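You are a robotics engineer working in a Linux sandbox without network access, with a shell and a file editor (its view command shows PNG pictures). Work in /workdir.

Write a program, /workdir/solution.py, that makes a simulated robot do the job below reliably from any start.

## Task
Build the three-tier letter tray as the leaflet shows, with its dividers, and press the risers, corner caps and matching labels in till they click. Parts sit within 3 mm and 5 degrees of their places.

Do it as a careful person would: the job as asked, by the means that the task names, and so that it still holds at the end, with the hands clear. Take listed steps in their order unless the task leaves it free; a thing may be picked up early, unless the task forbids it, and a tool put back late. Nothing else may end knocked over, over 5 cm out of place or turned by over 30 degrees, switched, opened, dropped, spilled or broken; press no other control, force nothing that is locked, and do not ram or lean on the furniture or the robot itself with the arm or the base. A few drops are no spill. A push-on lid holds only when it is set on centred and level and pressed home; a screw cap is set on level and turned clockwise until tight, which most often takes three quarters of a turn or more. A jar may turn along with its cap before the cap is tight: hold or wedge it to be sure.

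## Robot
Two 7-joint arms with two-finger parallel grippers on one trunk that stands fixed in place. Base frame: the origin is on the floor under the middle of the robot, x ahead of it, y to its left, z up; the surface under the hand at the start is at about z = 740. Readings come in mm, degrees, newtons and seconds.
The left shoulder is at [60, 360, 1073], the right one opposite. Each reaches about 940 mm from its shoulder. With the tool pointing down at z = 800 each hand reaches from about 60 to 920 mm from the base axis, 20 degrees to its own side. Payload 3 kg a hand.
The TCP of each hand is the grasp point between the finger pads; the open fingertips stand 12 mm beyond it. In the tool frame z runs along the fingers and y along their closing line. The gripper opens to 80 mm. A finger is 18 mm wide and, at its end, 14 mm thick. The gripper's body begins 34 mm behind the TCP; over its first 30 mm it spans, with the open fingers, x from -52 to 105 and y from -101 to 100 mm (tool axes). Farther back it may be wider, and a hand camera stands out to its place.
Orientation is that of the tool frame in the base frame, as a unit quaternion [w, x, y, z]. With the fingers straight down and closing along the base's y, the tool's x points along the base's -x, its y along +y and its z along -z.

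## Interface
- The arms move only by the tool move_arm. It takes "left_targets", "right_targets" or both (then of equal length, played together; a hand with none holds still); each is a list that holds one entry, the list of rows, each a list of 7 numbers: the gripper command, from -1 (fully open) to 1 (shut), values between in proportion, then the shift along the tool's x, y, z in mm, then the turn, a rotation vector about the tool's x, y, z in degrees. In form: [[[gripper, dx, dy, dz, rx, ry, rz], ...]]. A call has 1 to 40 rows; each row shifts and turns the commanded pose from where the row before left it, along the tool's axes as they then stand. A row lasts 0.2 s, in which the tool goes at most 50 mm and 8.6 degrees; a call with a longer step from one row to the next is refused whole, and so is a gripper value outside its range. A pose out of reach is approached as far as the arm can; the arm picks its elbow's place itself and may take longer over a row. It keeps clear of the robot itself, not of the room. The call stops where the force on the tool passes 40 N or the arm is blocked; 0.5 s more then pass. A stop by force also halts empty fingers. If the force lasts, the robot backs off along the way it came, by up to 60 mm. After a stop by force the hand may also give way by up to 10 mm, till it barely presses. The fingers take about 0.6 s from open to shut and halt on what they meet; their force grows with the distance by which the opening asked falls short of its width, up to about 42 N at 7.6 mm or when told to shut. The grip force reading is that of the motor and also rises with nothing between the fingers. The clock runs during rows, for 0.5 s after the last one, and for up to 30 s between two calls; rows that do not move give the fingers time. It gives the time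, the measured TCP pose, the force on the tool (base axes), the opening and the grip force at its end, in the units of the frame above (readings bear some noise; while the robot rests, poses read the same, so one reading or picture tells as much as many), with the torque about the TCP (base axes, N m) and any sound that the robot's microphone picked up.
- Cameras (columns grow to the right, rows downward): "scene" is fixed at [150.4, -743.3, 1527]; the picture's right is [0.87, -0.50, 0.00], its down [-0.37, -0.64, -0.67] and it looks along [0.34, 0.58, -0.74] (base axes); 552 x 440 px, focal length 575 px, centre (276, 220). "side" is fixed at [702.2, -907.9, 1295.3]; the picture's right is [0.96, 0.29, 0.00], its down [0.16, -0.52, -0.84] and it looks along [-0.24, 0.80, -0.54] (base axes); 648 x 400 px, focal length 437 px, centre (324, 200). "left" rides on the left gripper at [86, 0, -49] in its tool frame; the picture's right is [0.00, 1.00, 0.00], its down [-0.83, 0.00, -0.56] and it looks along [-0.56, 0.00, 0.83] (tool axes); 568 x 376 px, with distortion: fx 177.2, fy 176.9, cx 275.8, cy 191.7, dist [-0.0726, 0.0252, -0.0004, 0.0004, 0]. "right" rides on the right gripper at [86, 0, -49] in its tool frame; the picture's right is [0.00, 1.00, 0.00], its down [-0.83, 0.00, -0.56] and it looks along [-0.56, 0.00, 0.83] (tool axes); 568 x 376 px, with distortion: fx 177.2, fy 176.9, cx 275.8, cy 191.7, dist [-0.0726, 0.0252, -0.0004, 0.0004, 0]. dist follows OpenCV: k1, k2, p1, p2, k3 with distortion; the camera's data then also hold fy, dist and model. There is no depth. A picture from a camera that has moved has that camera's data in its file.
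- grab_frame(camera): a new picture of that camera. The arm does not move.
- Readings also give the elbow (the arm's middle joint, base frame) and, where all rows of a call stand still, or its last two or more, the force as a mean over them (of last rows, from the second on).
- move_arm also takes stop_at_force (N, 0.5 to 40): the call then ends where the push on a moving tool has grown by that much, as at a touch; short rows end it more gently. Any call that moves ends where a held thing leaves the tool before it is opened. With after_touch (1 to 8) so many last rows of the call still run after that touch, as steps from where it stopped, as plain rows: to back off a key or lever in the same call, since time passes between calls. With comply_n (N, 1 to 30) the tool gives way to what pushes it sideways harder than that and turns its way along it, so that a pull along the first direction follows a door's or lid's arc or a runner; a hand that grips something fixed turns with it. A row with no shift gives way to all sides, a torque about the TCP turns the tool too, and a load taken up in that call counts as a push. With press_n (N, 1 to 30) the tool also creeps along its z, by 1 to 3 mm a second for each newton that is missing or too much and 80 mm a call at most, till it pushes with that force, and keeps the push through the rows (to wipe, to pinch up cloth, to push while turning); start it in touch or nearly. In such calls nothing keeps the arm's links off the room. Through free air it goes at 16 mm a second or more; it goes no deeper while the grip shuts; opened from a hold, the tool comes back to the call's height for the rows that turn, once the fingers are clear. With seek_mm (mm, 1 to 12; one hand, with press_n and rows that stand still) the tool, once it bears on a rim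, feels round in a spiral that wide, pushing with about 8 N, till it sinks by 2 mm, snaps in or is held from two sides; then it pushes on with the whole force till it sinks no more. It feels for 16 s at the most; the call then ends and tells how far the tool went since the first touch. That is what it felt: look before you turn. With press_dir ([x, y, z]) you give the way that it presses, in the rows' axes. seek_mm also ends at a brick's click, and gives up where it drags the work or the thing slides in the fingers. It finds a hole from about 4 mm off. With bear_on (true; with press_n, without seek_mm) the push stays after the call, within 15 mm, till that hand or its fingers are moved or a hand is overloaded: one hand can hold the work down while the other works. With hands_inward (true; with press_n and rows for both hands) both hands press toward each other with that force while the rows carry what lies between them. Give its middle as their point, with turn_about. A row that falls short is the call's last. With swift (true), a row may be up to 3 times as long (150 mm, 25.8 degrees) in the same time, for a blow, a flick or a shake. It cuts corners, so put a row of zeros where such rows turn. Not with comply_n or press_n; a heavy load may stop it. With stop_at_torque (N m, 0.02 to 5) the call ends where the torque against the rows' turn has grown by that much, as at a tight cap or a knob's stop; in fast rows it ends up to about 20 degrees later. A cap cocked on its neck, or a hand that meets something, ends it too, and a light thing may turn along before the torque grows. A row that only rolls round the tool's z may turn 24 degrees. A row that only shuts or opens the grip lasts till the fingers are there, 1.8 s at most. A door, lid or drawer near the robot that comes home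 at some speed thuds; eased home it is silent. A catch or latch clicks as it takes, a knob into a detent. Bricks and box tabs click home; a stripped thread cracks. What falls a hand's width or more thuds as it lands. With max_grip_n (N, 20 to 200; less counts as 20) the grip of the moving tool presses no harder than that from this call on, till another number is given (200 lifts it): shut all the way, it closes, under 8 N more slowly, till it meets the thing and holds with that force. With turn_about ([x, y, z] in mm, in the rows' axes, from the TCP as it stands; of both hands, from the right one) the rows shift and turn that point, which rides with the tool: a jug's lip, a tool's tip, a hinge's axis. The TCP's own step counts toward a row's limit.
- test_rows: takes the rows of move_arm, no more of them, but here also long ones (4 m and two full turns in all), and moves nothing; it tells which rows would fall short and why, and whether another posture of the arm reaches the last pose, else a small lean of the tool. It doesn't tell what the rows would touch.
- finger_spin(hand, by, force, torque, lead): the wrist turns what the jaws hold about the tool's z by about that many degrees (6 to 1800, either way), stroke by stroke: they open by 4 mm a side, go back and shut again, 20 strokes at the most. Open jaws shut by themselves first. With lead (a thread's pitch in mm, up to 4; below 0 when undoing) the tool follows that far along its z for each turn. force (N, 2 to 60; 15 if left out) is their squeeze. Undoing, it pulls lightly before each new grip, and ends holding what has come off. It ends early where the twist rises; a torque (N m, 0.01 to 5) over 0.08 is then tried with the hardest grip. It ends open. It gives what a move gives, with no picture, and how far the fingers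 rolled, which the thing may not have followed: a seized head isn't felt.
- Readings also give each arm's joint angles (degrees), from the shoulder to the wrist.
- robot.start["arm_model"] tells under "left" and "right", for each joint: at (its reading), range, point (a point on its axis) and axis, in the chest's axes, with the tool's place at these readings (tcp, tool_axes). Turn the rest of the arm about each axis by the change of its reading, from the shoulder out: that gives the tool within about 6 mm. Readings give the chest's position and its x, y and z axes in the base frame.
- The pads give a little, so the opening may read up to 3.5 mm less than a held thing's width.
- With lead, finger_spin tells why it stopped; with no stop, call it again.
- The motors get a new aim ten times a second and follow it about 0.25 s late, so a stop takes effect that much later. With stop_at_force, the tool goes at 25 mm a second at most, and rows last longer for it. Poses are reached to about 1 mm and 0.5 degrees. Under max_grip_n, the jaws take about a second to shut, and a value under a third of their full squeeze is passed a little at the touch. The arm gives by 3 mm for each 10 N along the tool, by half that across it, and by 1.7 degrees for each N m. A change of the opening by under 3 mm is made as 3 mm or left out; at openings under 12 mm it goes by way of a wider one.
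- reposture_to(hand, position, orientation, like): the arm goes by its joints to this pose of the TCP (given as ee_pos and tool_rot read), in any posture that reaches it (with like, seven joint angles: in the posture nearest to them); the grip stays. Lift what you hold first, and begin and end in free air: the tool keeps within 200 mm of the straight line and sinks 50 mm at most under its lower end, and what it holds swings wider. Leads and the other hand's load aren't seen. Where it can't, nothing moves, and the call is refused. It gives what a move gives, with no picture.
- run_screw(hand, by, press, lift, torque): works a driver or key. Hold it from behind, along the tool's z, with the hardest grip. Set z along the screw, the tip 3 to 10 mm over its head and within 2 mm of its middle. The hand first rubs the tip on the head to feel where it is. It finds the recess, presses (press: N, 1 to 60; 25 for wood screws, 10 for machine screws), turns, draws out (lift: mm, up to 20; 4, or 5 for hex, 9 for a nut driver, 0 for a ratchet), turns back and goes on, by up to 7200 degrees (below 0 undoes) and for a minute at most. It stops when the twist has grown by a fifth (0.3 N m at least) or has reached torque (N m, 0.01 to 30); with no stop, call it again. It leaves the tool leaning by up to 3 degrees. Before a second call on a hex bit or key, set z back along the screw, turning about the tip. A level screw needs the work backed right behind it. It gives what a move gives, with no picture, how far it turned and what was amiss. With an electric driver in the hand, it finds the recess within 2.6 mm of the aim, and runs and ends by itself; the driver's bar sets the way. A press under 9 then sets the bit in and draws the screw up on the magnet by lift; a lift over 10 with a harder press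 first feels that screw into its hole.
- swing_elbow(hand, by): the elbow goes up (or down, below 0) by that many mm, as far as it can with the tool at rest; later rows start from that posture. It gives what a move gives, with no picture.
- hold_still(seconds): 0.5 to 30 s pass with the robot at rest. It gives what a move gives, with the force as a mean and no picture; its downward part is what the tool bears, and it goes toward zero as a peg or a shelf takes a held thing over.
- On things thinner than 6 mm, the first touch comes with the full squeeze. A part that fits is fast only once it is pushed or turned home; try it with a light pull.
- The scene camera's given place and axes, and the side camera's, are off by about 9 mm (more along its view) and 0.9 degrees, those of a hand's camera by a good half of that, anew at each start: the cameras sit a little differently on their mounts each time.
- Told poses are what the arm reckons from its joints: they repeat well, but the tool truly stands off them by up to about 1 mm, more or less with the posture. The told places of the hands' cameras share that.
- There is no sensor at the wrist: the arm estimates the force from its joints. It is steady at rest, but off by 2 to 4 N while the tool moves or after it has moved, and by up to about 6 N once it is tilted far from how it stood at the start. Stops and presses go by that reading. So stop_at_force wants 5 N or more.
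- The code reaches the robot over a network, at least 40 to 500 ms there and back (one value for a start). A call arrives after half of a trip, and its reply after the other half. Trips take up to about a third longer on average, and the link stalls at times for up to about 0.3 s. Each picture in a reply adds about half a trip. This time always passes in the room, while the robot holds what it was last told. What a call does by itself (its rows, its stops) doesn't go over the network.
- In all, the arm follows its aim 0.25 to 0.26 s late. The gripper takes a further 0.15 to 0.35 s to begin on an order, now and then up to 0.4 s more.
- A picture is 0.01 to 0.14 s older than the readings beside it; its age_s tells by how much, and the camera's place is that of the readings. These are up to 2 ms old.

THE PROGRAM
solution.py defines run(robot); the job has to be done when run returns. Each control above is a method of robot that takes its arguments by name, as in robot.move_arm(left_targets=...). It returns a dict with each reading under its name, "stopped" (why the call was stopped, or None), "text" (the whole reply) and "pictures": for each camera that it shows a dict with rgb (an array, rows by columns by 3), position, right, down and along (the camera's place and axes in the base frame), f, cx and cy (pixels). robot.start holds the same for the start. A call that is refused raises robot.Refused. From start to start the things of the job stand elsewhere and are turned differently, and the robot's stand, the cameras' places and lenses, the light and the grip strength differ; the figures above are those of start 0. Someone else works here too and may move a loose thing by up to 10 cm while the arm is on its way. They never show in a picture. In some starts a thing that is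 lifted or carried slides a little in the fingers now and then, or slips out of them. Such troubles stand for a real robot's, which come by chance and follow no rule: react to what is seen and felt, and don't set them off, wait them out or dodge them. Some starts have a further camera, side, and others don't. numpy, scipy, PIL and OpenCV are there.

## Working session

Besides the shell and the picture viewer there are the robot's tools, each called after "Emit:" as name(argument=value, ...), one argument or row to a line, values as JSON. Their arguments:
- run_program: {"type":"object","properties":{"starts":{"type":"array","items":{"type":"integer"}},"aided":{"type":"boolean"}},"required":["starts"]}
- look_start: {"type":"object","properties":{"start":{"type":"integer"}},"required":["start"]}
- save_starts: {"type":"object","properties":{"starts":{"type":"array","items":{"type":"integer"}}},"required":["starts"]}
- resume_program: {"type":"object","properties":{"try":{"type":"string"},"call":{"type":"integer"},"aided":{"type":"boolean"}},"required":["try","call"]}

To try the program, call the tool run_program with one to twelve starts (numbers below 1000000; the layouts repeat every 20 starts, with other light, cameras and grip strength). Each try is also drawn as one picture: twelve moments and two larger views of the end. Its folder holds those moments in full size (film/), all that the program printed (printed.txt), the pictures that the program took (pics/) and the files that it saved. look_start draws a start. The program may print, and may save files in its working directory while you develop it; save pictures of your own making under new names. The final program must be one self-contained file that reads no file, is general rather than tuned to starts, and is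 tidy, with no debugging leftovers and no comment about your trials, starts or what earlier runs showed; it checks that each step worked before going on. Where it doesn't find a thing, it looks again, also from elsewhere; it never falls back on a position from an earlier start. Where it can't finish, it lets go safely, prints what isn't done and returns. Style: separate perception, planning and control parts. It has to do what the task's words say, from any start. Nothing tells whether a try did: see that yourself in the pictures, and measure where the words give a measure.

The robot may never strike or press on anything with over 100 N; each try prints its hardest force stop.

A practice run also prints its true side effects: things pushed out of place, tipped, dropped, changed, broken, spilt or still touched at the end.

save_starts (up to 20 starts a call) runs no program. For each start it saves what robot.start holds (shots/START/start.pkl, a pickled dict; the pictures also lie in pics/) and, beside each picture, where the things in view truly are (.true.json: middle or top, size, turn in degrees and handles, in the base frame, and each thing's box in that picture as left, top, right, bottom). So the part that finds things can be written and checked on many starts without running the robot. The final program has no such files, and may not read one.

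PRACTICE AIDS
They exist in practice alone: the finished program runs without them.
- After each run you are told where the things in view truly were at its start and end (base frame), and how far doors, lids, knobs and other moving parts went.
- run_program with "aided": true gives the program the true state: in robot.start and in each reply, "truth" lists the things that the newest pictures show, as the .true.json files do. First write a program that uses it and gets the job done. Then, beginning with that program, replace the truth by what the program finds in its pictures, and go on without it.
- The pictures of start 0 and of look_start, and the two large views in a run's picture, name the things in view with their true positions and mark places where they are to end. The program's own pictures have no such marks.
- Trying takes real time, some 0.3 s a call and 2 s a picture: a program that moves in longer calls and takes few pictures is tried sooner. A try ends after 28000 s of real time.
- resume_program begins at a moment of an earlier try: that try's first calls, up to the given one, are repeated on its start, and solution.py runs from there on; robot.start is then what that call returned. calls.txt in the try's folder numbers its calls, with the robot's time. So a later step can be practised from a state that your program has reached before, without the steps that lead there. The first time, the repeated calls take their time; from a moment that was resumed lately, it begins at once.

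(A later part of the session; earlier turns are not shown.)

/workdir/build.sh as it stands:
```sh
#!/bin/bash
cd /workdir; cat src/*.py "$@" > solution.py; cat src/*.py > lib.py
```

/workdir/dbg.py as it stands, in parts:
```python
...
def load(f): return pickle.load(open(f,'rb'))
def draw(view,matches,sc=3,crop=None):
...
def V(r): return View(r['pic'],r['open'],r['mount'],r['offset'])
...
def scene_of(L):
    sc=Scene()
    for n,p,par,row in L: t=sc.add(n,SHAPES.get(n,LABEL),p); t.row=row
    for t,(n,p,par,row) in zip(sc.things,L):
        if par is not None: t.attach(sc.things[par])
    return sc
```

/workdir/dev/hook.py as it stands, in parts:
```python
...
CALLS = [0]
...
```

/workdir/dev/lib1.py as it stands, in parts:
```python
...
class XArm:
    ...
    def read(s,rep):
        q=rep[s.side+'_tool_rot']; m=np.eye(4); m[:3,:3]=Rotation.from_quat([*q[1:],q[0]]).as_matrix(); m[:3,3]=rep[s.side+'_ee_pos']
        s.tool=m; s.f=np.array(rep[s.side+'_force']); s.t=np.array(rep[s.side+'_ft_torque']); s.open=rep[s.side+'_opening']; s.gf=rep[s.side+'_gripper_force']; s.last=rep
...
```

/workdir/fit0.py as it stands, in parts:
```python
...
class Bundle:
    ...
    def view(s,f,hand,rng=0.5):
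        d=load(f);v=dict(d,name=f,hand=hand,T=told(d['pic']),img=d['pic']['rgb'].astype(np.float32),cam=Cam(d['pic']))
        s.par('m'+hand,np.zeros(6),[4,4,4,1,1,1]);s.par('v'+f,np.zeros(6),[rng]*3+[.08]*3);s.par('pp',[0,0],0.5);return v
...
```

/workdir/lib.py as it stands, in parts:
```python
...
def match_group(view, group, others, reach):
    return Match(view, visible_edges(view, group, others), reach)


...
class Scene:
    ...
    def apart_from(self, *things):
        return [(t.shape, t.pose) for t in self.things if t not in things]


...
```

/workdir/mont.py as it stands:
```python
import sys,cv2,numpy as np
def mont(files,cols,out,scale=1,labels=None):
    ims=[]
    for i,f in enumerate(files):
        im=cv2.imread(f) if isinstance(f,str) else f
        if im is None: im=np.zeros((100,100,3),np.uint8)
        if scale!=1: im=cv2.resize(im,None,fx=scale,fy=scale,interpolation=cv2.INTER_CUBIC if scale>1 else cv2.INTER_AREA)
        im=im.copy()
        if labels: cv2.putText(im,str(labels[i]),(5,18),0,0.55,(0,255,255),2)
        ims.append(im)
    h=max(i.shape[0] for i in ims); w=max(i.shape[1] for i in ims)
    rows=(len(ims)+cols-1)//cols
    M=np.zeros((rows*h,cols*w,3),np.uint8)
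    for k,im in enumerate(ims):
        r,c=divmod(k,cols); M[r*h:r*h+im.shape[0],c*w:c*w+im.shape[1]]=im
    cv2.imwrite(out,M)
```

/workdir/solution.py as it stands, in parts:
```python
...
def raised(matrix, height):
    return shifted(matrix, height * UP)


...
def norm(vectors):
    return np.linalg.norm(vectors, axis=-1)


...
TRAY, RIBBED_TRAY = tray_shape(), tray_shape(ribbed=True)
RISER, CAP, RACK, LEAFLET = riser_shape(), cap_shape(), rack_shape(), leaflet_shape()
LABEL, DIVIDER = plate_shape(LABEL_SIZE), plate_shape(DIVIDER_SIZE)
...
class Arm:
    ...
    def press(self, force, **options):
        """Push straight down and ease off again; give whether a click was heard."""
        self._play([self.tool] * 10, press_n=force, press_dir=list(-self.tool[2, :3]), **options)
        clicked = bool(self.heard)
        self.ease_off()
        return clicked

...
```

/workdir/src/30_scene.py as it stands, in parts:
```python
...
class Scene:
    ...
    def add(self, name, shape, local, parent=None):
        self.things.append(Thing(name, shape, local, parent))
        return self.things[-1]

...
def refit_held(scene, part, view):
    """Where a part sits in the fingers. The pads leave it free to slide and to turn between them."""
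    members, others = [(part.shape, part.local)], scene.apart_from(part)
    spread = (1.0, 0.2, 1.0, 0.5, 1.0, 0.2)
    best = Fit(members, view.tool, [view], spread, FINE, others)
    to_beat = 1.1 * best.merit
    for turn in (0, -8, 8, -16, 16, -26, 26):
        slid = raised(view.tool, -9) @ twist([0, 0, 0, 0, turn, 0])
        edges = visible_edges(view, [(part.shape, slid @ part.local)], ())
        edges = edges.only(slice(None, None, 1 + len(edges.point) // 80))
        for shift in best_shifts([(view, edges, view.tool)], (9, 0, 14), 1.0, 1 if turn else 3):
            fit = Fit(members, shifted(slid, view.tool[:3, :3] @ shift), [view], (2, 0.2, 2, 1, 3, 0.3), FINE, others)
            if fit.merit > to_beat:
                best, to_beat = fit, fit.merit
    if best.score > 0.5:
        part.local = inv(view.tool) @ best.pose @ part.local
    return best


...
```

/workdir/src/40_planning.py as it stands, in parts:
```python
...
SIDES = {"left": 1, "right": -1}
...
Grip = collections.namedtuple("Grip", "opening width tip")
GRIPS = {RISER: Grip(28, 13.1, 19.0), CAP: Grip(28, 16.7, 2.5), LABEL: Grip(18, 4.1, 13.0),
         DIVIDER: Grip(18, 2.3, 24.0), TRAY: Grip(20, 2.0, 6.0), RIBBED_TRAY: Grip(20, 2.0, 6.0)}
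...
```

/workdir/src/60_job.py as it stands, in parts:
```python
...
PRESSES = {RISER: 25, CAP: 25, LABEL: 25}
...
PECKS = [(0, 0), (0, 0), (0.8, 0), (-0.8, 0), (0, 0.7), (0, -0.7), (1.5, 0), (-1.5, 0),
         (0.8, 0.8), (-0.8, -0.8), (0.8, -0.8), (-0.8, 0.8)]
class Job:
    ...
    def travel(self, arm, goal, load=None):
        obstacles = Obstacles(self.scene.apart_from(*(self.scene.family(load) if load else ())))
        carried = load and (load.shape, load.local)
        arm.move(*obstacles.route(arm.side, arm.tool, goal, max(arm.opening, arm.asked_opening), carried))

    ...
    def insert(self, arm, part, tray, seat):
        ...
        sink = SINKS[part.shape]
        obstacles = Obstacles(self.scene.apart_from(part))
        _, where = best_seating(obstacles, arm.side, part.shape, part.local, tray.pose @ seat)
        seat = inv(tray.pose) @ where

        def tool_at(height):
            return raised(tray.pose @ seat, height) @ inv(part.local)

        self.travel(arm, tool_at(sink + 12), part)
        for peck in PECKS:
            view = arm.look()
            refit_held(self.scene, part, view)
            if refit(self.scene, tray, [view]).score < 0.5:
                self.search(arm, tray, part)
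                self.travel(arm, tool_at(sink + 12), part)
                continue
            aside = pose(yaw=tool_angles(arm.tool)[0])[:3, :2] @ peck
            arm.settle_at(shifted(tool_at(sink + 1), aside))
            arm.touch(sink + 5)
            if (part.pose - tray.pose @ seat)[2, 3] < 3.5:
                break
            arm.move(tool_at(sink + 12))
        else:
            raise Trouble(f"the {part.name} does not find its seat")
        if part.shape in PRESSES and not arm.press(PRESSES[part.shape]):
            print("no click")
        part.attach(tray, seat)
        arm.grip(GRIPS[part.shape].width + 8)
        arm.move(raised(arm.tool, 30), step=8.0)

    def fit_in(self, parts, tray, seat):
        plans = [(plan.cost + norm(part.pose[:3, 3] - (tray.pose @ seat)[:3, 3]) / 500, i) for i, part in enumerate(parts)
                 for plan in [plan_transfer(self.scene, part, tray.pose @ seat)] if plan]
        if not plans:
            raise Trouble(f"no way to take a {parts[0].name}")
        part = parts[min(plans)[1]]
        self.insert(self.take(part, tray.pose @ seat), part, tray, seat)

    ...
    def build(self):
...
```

```bash
cd /workdir && cat dev/dbg.py dbg.py 2>/dev/null | head -80; ls; ls runs | tail -5; ls runs/013_start7 | head -30; head -c 1500 runs/013_start7/calls.txt
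```

```text
from lib import *
import pickle
from mont import mont
np.set_printoptions(precision=2,suppress=True,linewidth=170)
def load(f): return pickle.load(open(f,'rb'))
def draw(view,matches,sc=3,crop=None):
    im=cv2.resize(np.ascontiguousarray(view.image.astype(np.uint8)[:,:,::-1]),None,fx=sc,fy=sc,interpolation=cv2.INTER_CUBIC)
    for m in matches:
        for p,o,c in zip(m.pixel,m.offset,m.contrast):
            cv2.circle(im,tuple(np.round(((p+.5)*sc-.5)*16).astype(int)),14,(0,255,0) if abs(o)<.7 and c>6 else (255,0,255),-1,cv2.LINE_AA,4)
    if crop=='auto':
        p=np.vstack([m.pixel for m in matches]);lo=np.maximum(p.min(0)-10,0);hi=p.max(0)+10;crop=(*lo.astype(int),*hi.astype(int))
    if crop: im=im[int(crop[1]*sc):int(crop[3]*sc),int(crop[0]*sc):int(crop[2]*sc)]
    return im
def V(r): return View(r['pic'],r['open'],r['mount'],r['offset'])
def crop_at(v,p,r=30,sc=4,matches=()):
    px=v.project(np.array(p,float)).astype(int); x0,y0=np.clip(px-r,0,(568-2*r,376-2*r))
    return draw(v,matches,sc,(x0,y0,x0+2*r,y0+2*r))
SHAPES={'teal tray':TRAY,'orange tray':TRAY,'cream tray':RIBBED_TRAY,'rack':RACK,'riser':RISER,'cap':CAP,'divider':DIVIDER,'leaflet':LEAFLET}
def scene_of(L):
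    sc=Scene()
    for n,p,par,row in L: t=sc.add(n,SHAPES.get(n,LABEL),p); t.row=row
    for t,(n,p,par,row) in zip(sc.things,L):
        if par is not None: t.attach(sc.things[par])
    return sc
P0.pkl
build.sh
dbg.py
dev
fit0.py
geo.py
lib.py
mont.py
pics
runs
shots
show.py
solution.py
src
start0
sv
t1.py
t10.py
t11.py
t12.py
t2.py
t3.py
t4.py
t5.py
t6.py
t7.py
t8.py
t9.py
v
011_start9
012_start1
012_start6
012_start8
013_start7
calls.txt
film
film.png
pics
printed.txt
solution.py
v0005.pkl
v0008.pkl
v0011.pkl
v0014.pkl
v0017.pkl
v0021.pkl
v0024.pkl
v0027.pkl
v0030.pkl
v0033.pkl
v0036.pkl
v0046.pkl
v0053.pkl
v0060.pkl
v0067.pkl
v0076.pkl
v0081.pkl
v0089.pkl
v0100.pkl
v0105.pkl
v0113.pkl
v0123.pkl
v0133.pkl
v0141.pkl
1 3.0 s move_arm
2 5.3 s move_arm
3 7.9 s move_arm
4 9.0 s move_arm
5 9.2 s grab_frame
6 11.9 s move_arm
7 12.9 s move_arm
8 13.1 s grab_frame
9 16.4 s move_arm
10 17.5 s move_arm
11 17.6 s grab_frame
12 21.7 s move_arm
13 22.8 s move_arm
14 23.0 s grab_frame
15 24.9 s move_arm
16 26.0 s move_arm
17 26.2 s grab_frame
18 29.4 s move_arm
19 32.4 s move_arm
20 34.2 s move_arm
21 34.4 s grab_frame
22 36.5 s move_arm
23 37.6 s move_arm
24 37.8 s grab_frame
25 41.1 s move_arm
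26 42.2 s move_arm
27 42.3 s grab_frame
28 45.8 s move_arm
29 46.9 s move_arm
30 47.0 s grab_frame
31 49.0 s move_arm
32 50.0 s move_arm
33 50.2 s grab_frame
34 53.4 s move_arm
35 77.4 s move_arm
36 77.5 s grab_frame
37 80.0 s move_arm
38 81.0 s move_arm
39 82.1 s move_arm
40 83.2 s move_arm
41 84.2 s move_arm
42 85.3 s move_arm
43 86.6 s move_arm
44 88.1 s move_arm
45 92.6 s move_arm
46 92.7 s grab_frame
47 94.3 s move_arm
48 95.4 s move_arm
49 96.5 s move_arm
50 97.5 s move_arm
51 99.2 s move_arm
52 100.3 s move_arm
53 100.5 s grab_frame
54 102.1 s move_arm
55 103.2 s move_arm
56 104.2 s move_arm
57 105.3 s move_arm
58 107.1 s move_arm
59 108.2 s move_arm
60 108.3 s grab_frame
61 110.0 s move_arm
62 111.1 s move_arm
63 112.1 s move_arm
64 113.2 s move_arm
65 114.8 s move_arm
66 115.8 s move_arm
67 116.0 s grab_frame
68 117.6 s move_arm
69 118.6 s move_arm
70 119.7 s move_arm
71 120.8 s move_arm
72 121.8 s move_arm
73 124.7 s move_arm
74 127.4 s move_arm
75 128.4 s move_arm
76 128.6 s grab_frame
77 130.2 s mo
```

```bash
cd /workdir && cut -c1-170 runs/013_start7/printed.txt | head -90
```

```text
[36]   refit rack [ 0.43  0.05 -0.27 -0.12  0.14 -0.04] 0.86 972
[44] TOOK teal label [321.53 177.12 746.  ] right [-180.   24.    0.] open 4.2 cpu 18
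[46]   held teal label [-0.57  0.04  0.93 -0.22  0.25 -0.04] 0.86 105
[46]   refit teal tray [-0.05 -0.39  0.09  0.    0.03  0.16] 0.97 164
[51]   touch [0.03 0.23 9.12] -> [ 0.27 -0.01  6.12] F [0.3 0.4 0.7] [89. 24. -0.] True
[53]   held teal label [-0.17 -0.11  0.07  0.22 -0.53  0.09] 0.88 107
[53]   refit teal tray [ 0.02 -0.25 -0.49 -0.02 -0.04  0.01] 0.97 163
[58]   touch [ 0.11 -0.04 10.18] -> [0.11 0.08 5.98] F [-0.1  2.   0.5] [89. 24.  0.] True
[60]   held teal label [ 0.04 -0.06 -0.02  0.1   0.18 -0.06] 0.86 106
[60]   refit teal tray [-0.17 -0.04  0.14 -0.    0.02 -0.07] 0.95 163
[65]   touch [0.86 0.09 8.72] -> [0.86 0.19 6.52] F [-0.3  2.5  1.1] [89. 24.  0.] True
[67]   held teal label [-0.07 -0.05  0.03  0.05 -0.1  -0.11] 0.81 99
[67]   refit teal tray [ 0.26  0.07 -0.07 -0.03  0.01 -0.01] 0.97 164
[73]   touch [-0.92  0.08  8.67] -> [-0.47 -0.07  0.37] F [0.4 0.7 1.9] [89. 25.  0.] True
[74]   # ['heard: snap']
[75]   press True [-0.01 -0.14 -0.93] F [1.2 1.7 4.8]
[81]   refit rack [-0.43 -0.44 -0.07  0.13 -0.08  0.02] 0.90 1053
[87] TOOK riser [374.98 123.28 754.  ] left [ 0.  0. -0.] open 13.1 cpu 23
[89]   held riser [-0.4  -0.09  0.09  0.35 -0.68  0.  ] 0.84 125
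[89]   refit teal tray [ 0.08  0.22 -0.11  0.03  0.08 -0.24] 0.79 259
[97]   touch [-0.12 -0.23  9.21] -> [ 0.08 -0.12  0.81] F [1.1 0.7 3. ] [-92.   0.   0.] True
[98]   # ['heard: snap']
[99]   press True [ 0.5   0.15 -0.59] F [-0.1  2.5  8.3]
[105]   refit rack [-0.35 -0.44 -0.07  0.02 -0.05 -0.09] 0.91 1028
[111] TOOK riser [ 374.35 -182.29  754.  ] right [0. 0. 0.] open 13.1 cpu 26
[113]   held riser [-0.28 -0.02  0.26 -0.09 -0.74  0.  ] 0.87 127
[113]   refit teal tray [-0.55  0.27 -0.4  -0.08 -0.05  0.07] 0.85 460
[121]   touch [-0.41  0.46  9.03] -> [-0.05 -0.12  5.83] F [0.3 1.  0.4] [-16.   1.   0.] True
[123]   held riser [ 0.03 -0.06 -0.03  0.07  0.    0.  ] 0.85 123
[123]   refit teal tray [-0.32  0.13 -0.15 -0.04 -0.06 -0.07] 0.87 467
[131]   touch [0.03 0.62 9.16] -> [ 0.12 -0.08  5.76] F [-0.1  2.1 -0.5] [-16.   1.   0.] True
[133]   held riser [ 0.21 -0.04 -0.14  0.08  0.    0.  ] 0.87 127
[133]   refit teal tray [-0.21  0.15 -0.13 -0.   -0.06 -0.19] 0.87 467
[138]   touch [ 0.79  0.21 10.1 ] -> [0.28 0.16 0.7 ] F [-0.6  0.9  2.3] [-17.   1.   0.] True
[139]   # ['heard: snap']
[140]   press True [ 0.47 -0.39 -0.8 ] F [-2.7 -0.9  8.1]
[146]   refit rack [ 0.27 -0.08 -0.22  0.11 -0.2  -0.01] 0.79 767
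[152] TOOK riser [474.56 122.86 754.  ] left [ 0. -0. -0.] open 13.1 cpu 35
[154]   held riser [ 0.13 -0.09 -0.16  0.14 -0.81 -0.  ] 0.85 129
[154]   refit teal tray [ 1.09 -0.76 -0.55 -0.06 -0.03  0.07] 0.88 203
[162]   touch [-0.59 -0.23  7.97] -> [ 0.01 -0.51  1.07] F [1.1 1.2 2.4] [-1.  0. -0.] True
[163]   # ['heard: snap']
[164]   press True [ 0.68 -0.23 -0.34] F [ 1.2  4.4 12.7]
[170]   refit rack [ 0.22  0.39 -0.03 -0.01 -0.04  0.16] 0.90 766
[178] TOOK riser [ 474.04 -182.72  754.  ] right [ 0. -0. -0.] open 13.1 cpu 41
[180]   held riser [0. 0. 0. 0. 0. 0.] 0.35 52
[180]   refit teal tray [-0.56  1.44  0.03  0.3   0.13 -0.59] 0.84 468
[181]   # ["stopped in row 3 (right hand): the force on the tool changed by as much as was asked; the commanded pose now lies on the row's line, as far along as the tool 
not finished: the right arm was stopped: stopped in row 3 (right hand): the force on the tool changed by as much as was asked; the commanded pose now lies on the row's li
```

```bash
cd /workdir && python - <<'EOF'
import re
p='src/60_job.py'; s=open(p).read()
s=s.replace('''        self.travel(arm, tool_at(sink + 12), part)
        for peck in PECKS:''','''        self.travel(arm, tool_at(sink + 32), part)
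        for peck in PECKS:''')
s=s.replace('''                self.travel(arm, tool_at(sink + 12), part)
                continue''','''                self.travel(arm, tool_at(sink + 32), part)
                continue''')
s=s.replace('''            if (part.pose - tray.pose @ seat)[2, 3] < 3.5:
                break
''','''            if (part.pose - tray.pose @ seat)[2, 3] < 3.5:
                clicked = part.shape in PRESSES and arm.press(PRESSES[part.shape])
                break
            if part.shape in PRESSES:
                clicked = arm.press(PRESSES[part.shape], seek_mm=3)
                if clicked:
                    break
''')
s=s.replace('''        if part.shape in PRESSES and not arm.press(PRESSES[part.shape]):
            print("no click")
''','''        if part.shape in PRESSES and not clicked:
            print("no click")
''')
s=s.replace('''    def fit_in(self, parts, tray, seat):
''','''    def fit_in(self, parts, tray, seat):
        if any(t.parent is tray and norm(t.local[:3, 3] - seat[:3, 3]) < 5 for t in self.scene.things):
            return
''')
open(p,'w').write(s)
p='src/30_scene.py'; s=open(p).read()
s=s.replace("raised(view.tool, -9) @","raised(view.tool, -12) @").replace("(9, 0, 14), 1.0","(9, 0, 17), 1.0")
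s=s.replace("    spread = (1.0, 0.2, 1.0, 0.5, 1.0, 0.2)\n","    spread = (1.0, 0.2, 1.0, 3.0 if part.name.endswith('tray') else 0.5, 1.0, 0.2)\n")
open(p,'w').write(s)
p='src/40_planning.py'; s=open(p).read()
s=s.replace("RISER: Grip(28, 13.1, 19.0)","RISER: Grip(28, 13.1, 14.0)")
open(p,'w').write(s)
EOF
cat >> dev/hook.py <<'EOF'
SHAPE_NAMES = {'TRAY': TRAY, 'RIBBED_TRAY': RIBBED_TRAY, 'RISER': RISER, 'CAP': CAP, 'RACK': RACK, 'LEAFLET': LEAFLET, 'LABEL': LABEL, 'DIVIDER': DIVIDER}
def save_state(job):
    T = job.scene.things
    st = dict(things=[(t.name, [k for k, v in SHAPE_NAMES.items() if v is t.shape][0], t.local, T.index(t.parent) if isinstance(t.parent, Thing) else None, getattr(t, 'row', None)) for t in T],
              arms={s: (a.mount, a.camera_offset, a.asked_opening) for s, a in job.arms.items()}, call=CALLS[0])
    pickle.dump(st, open(f'state{CALLS[0]:04d}.pkl', 'wb'))
def load_state(job, st):
    for n, k, local, par, row in st['things']:
        job.scene.add(n, SHAPE_NAMES[k], local).row = row
    for t, (n, k, local, par, row) in zip(job.scene.things, st['things']):
        t.parent = None if par is None else job.scene.things[par]
    for s, a in job.arms.items(): a.mount, a.camera_offset, a.asked_opening = st['arms'][s]
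    CALLS[0] = st['call']
_fit_in = Job.fit_in
def _fit_in2(self, *a, **k):
    save_state(self); return _fit_in(self, *a, **k)
Job.fit_in = _fit_in2
EOF
cat > resume.sh <<'EOF'
#!/bin/bash
# usage: resume.sh runs/NNN_startS CALL [extra files] : builds solution.py that continues from the saved state
cd /workdir; f=$1/state$(printf %04d $2).pkl; shift; shift
python - "$f" <<'PY' > /tmp/resume_part.py
import sys,base64
print("\nimport base64\n_STATE = pickle.loads(base64.b64decode('%s'))"%base64.b64encode(open(sys.argv[1],'rb').read()).decode())
print("_init3 = Job.__init__\ndef _init4(self, robot):\n    robot.start.setdefault('pictures', {})\n    for s in SIDES: robot.start['pictures'].setdefault(s, {'position': np.zeros(3)})\n    _init3(self, robot); load_state(self, _STATE)\nJob.__init__ = _init4\nJob.survey = lambda self: None")
PY
./build.sh dev/hook.py /tmp/resume_part.py "$@"
EOF
chmod +x resume.sh; ./build.sh dev/hook.py; python -c "import solution"
```

```text
(no output)
```

Emit:
run_program(
  starts=[7],
  aided=true,
)

```text
start 7: the program ran to its end; ended at 171 s after 83 calls; force stops 0; side effects: none; picture: runs/014_start7/film.png
truly, at the start (base frame, mm): teal letter tray middle [485.0, -39.0, 756.0], turned -91.0 degrees; orange letter tray middle [587.0, 362.0, 755.0], turned 69.0 degrees; cream letter tray middle [487.0, -444.0, 755.0], turned 92.0 degrees; tray divider middle [528.0, 177.0, 765.0], turned 0.0 degrees; tray divider middle [528.0, -237.0, 765.0], turned 0.0 degrees; aluminium riser middle [325.0, 123.0, 777.0], turned -90.0 degrees; aluminium riser middle [325.0, -183.0, 777.0], turned -90.0 degrees; aluminium riser middle [375.0, 123.0, 777.0], turned -90.0 degrees; aluminium riser middle [375.0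, -183.0, 777.0], turned -90.0 degrees; teal label tab middle [322.0, 177.0, 760.0], turned 0.0 degrees; aluminium riser middle [425.0, 123.0, 777.0], turned -90.0 degrees; aluminium riser middle [425.0, -183.0, 777.0], turned -90.0 degrees; aluminium riser middle [475.0, 123.0, 777.0], turned -90.0 degrees; aluminium riser middle [475.0, -183.0, 777.0], turned -90.0 degrees; orange label tab middle [322.0, -237.0, 760.0], turned 0.0 degrees; corner cap middle [525.0, 123.0, 756.0], turned -90.0 degrees
truly, at the end (base frame, mm): teal letter tray middle [498.0, -20.0, 756.0], turned -82.0 degrees; orange letter tray middle [587.0, 362.0, 755.0], turned 69.0 degrees; cream letter tray middle [487.0, -444.0, 755.0], turned 92.0 degrees; tray divider middle [528.0, 177.0, 765.0], turned 0.0 degrees; tray divider middle [528.0, -237.0, 765.0], turned 0.0 degrees; aluminium riser middle [463.0, 17.0, 753.0], turned 10.0 degrees; aluminium riser middle [325.0, -183.0, 777.0], turned -90.0 degrees; aluminium riser middle [375.0, 123.0, 777.0], turned -90.0 degrees; aluminium riser middle [375.0, -183.0, 777.0], turned -90.0 degrees; teal label tab middle [389.0, -36.0, 762.0], turned -82.0 degrees; aluminium riser middle [425.0, 123.0, 777.0], turned -90.0 degrees; aluminium riser middle [425.0, -183.0, 777.0], turned -90.0 degrees; aluminium riser middle [475.0, 123.0, 777.0], turned -90.0 degrees; aluminium riser middle [475.0, -183.0, 777.0], turned -90.0 degrees; orange label tab middle [322.0, -237.0, 760.0], turned 0.0 degrees; corner cap middle [525.0, 123.0, 756.0], turned -90.0 degrees
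[36]   refit rack [ 0.41  0.04 -0.45 -0.08  0.13  0.08] 0.85 950
[42] TOOK teal label [321.53 177.41 746.  ] right [180.  24.  -0.] open 4.1 cpu 16
[44]   held teal label [-0.89 -0.21  0.95  0.09 -0.63 -0.  ] 0.79 92
[44]   refit teal tray [ 0.35 -0.54 -0.26 -0.03  0.02  0.04] 0.91 213
[49]   touch [-0.03 -0.04 10.17] -> [ 0.38 -0.53  0.27] F [-0.1  2.   2.1] [89. 25. -0.] True
[50]   # ['heard: snap']
[51]   press True [ 0.36 -0.06 -0.93] F [-0.4  0.2  5.2]
[57]   refit rack [ 0.35 -0.17 -0.48  0.01  0.19  0.01] 0.91 831
[66] TOOK riser [324.93 123.27 754.  ] left [-150.    0.   -0.] open 13.1 cpu 21
[68]   held riser [-0.22 -0.04  0.25  0.04 -0.28 -0.  ] 0.94 136
[68]   refit teal tray [ 0.68 -0.11 -0.47 -0.12 -0.21 -0.07] 0.90 374
[76]   touch [-0.6  -0.39  8.45] -> [0.49 0.13 5.95] F [0.2 0.6 0.2] [179.   1.  -0.] True
[77]   # ['the left tool went since the first touch: [-0.5, 0.4, -0.2]']
[78]   press False [ 1.06 -1.06  0.25] F [ 2.5 -0.8  5.3]
[81]   held riser [-0.47  0.05 -0.2  -0.07 -1.06 -0.  ] 0.96 138
[81]   refit teal tray [-1.28  1.14  0.14 -0.07  0.06 -0.25] 0.28 119
[82]   # ['heard: thud', 'stopped in row 23 (left hand): the held thing left the tool; the commanded pose is now the measured one']
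not finished: the left arm was stopped: stopped in row 23 (left hand): the held thing left the tool; the commanded pose is now the measured one
```

```bash
cd /workdir && cat > t13.py <<'EOF'
import sys
from dbg import *
run=sys.argv[1]; ims=[]
for c in sys.argv[2:]:
    r=load(f'runs/{run}/v{int(c):04d}.pkl'); v=V(r); sc=scene_of(r['scene'])
    ms=[match_group(v,[(t.shape,t.pose)],sc.apart_from(t),1.5) for t in sc.things if t.shape is not LEAFLET]
    ims.append(draw(v,[m for m in ms if len(m.pixel)],2))
    if r['truth']: print(c,[(t['name'],t.get('middle'),t.get('turn')) for t in r['truth'] if 'teal letter' in t['name']])
cv2.imwrite('v/a.png',np.vstack([np.hstack(ims[i:i+2]+[np.zeros_like(ims[0])]*(2-len(ims[i:i+2]))) for i in range(0,len(ims),2)]))
EOF
ls runs/014_start7/*.pkl | xargs -n1 basename | tr '\n' ' '; python t13.py 014_start7 68 79 81; sed -n 74,84p runs/014_start7/calls.txt
```

```text
state0034.pkl state0054.pkl v0005.pkl v0008.pkl v0011.pkl v0014.pkl v0017.pkl v0021.pkl v0024.pkl v0027.pkl v0030.pkl v0033.pkl v0036.pkl v0044.pkl v0052.pkl v0057.pkl v0068.pkl v0079.pkl v0081.pkl 68 [('teal letter tray', None, None)]
79 [('teal letter tray', None, None)]
81 [('teal letter tray', None, None)]
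74 138.5 s move_arm
75 139.5 s move_arm
76 141.3 s move_arm
77 158.7 s move_arm
78 159.8 s move_arm
79 160.0 s grab_frame
80 161.1 s move_arm
81 161.3 s grab_frame
82 167.3 s move_arm
83 171.0 s move_arm
```

View /workdir/v/a.png

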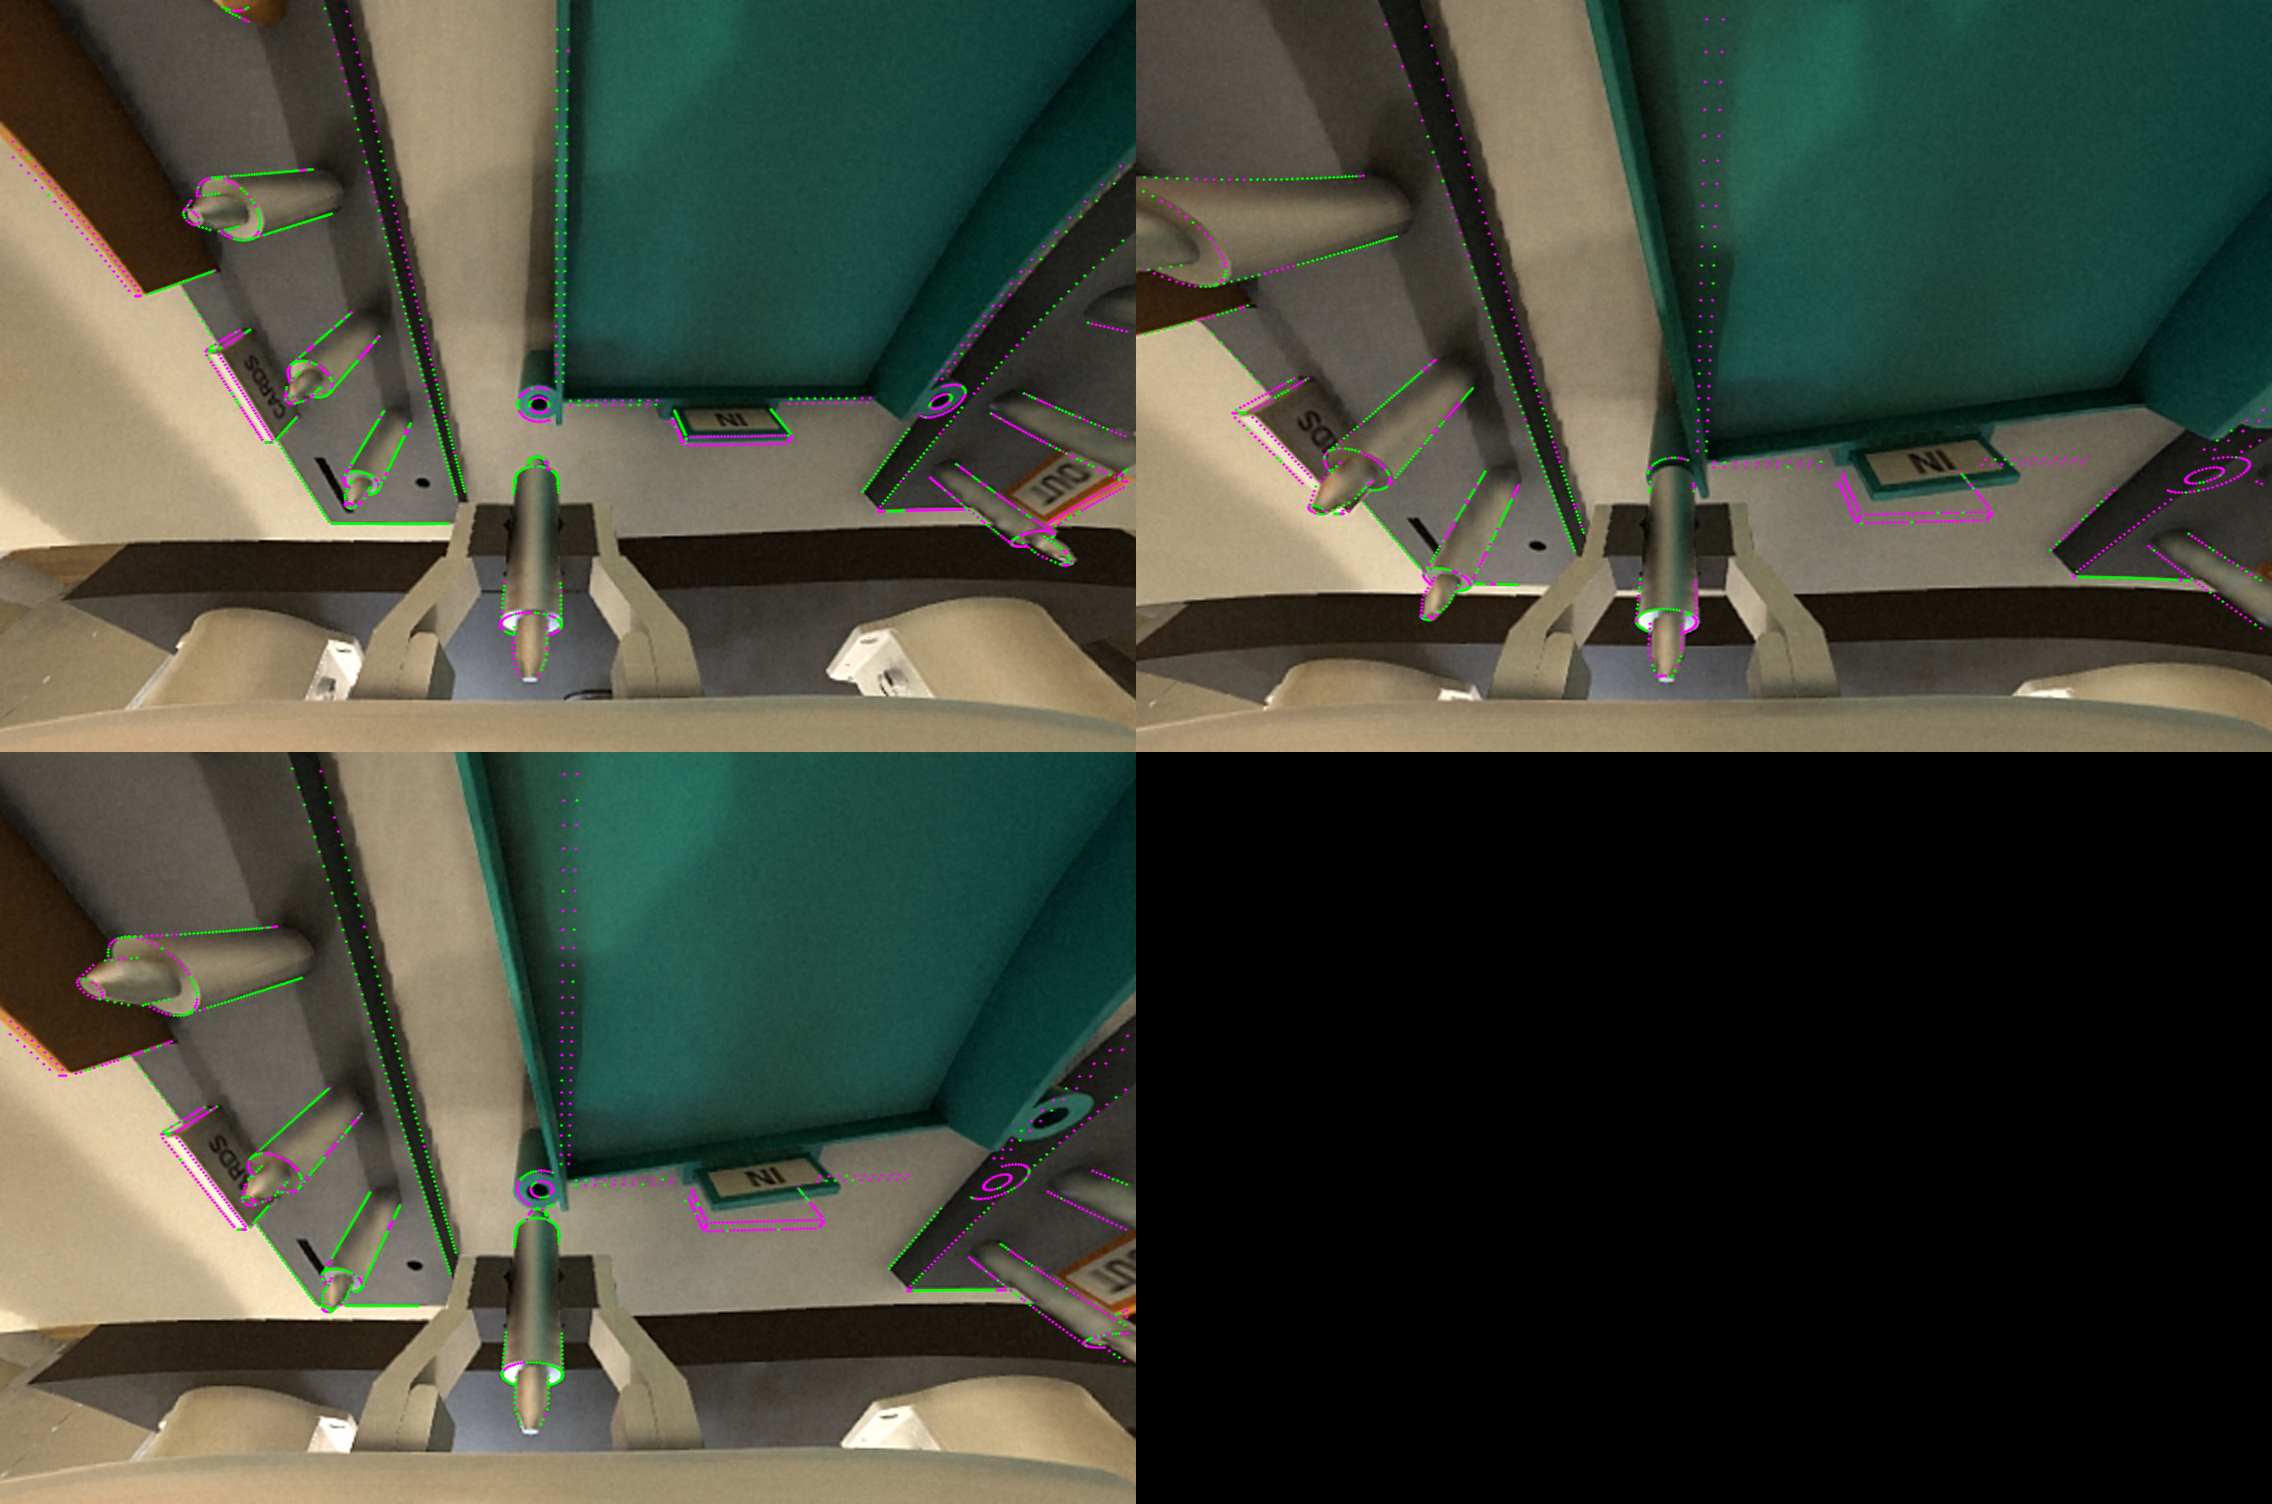

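```bash
cd /workdir && python - <<'EOF'
p='src/60_job.py'; s=open(p).read()
s=s.replace('''            if part.shape in PRESSES:
                clicked = arm.press(PRESSES[part.shape], seek_mm=3)
''','''            if part.shape in PRESSES and (part.pose - tray.pose @ seat)[2, 3] < sink - 0.9:
                clicked = arm.press(PRESSES[part.shape])
''')
open(p,'w').write(s)
EOF
./build.sh dev/hook.py; python -c "import solution"
```

```text
(no output)
```

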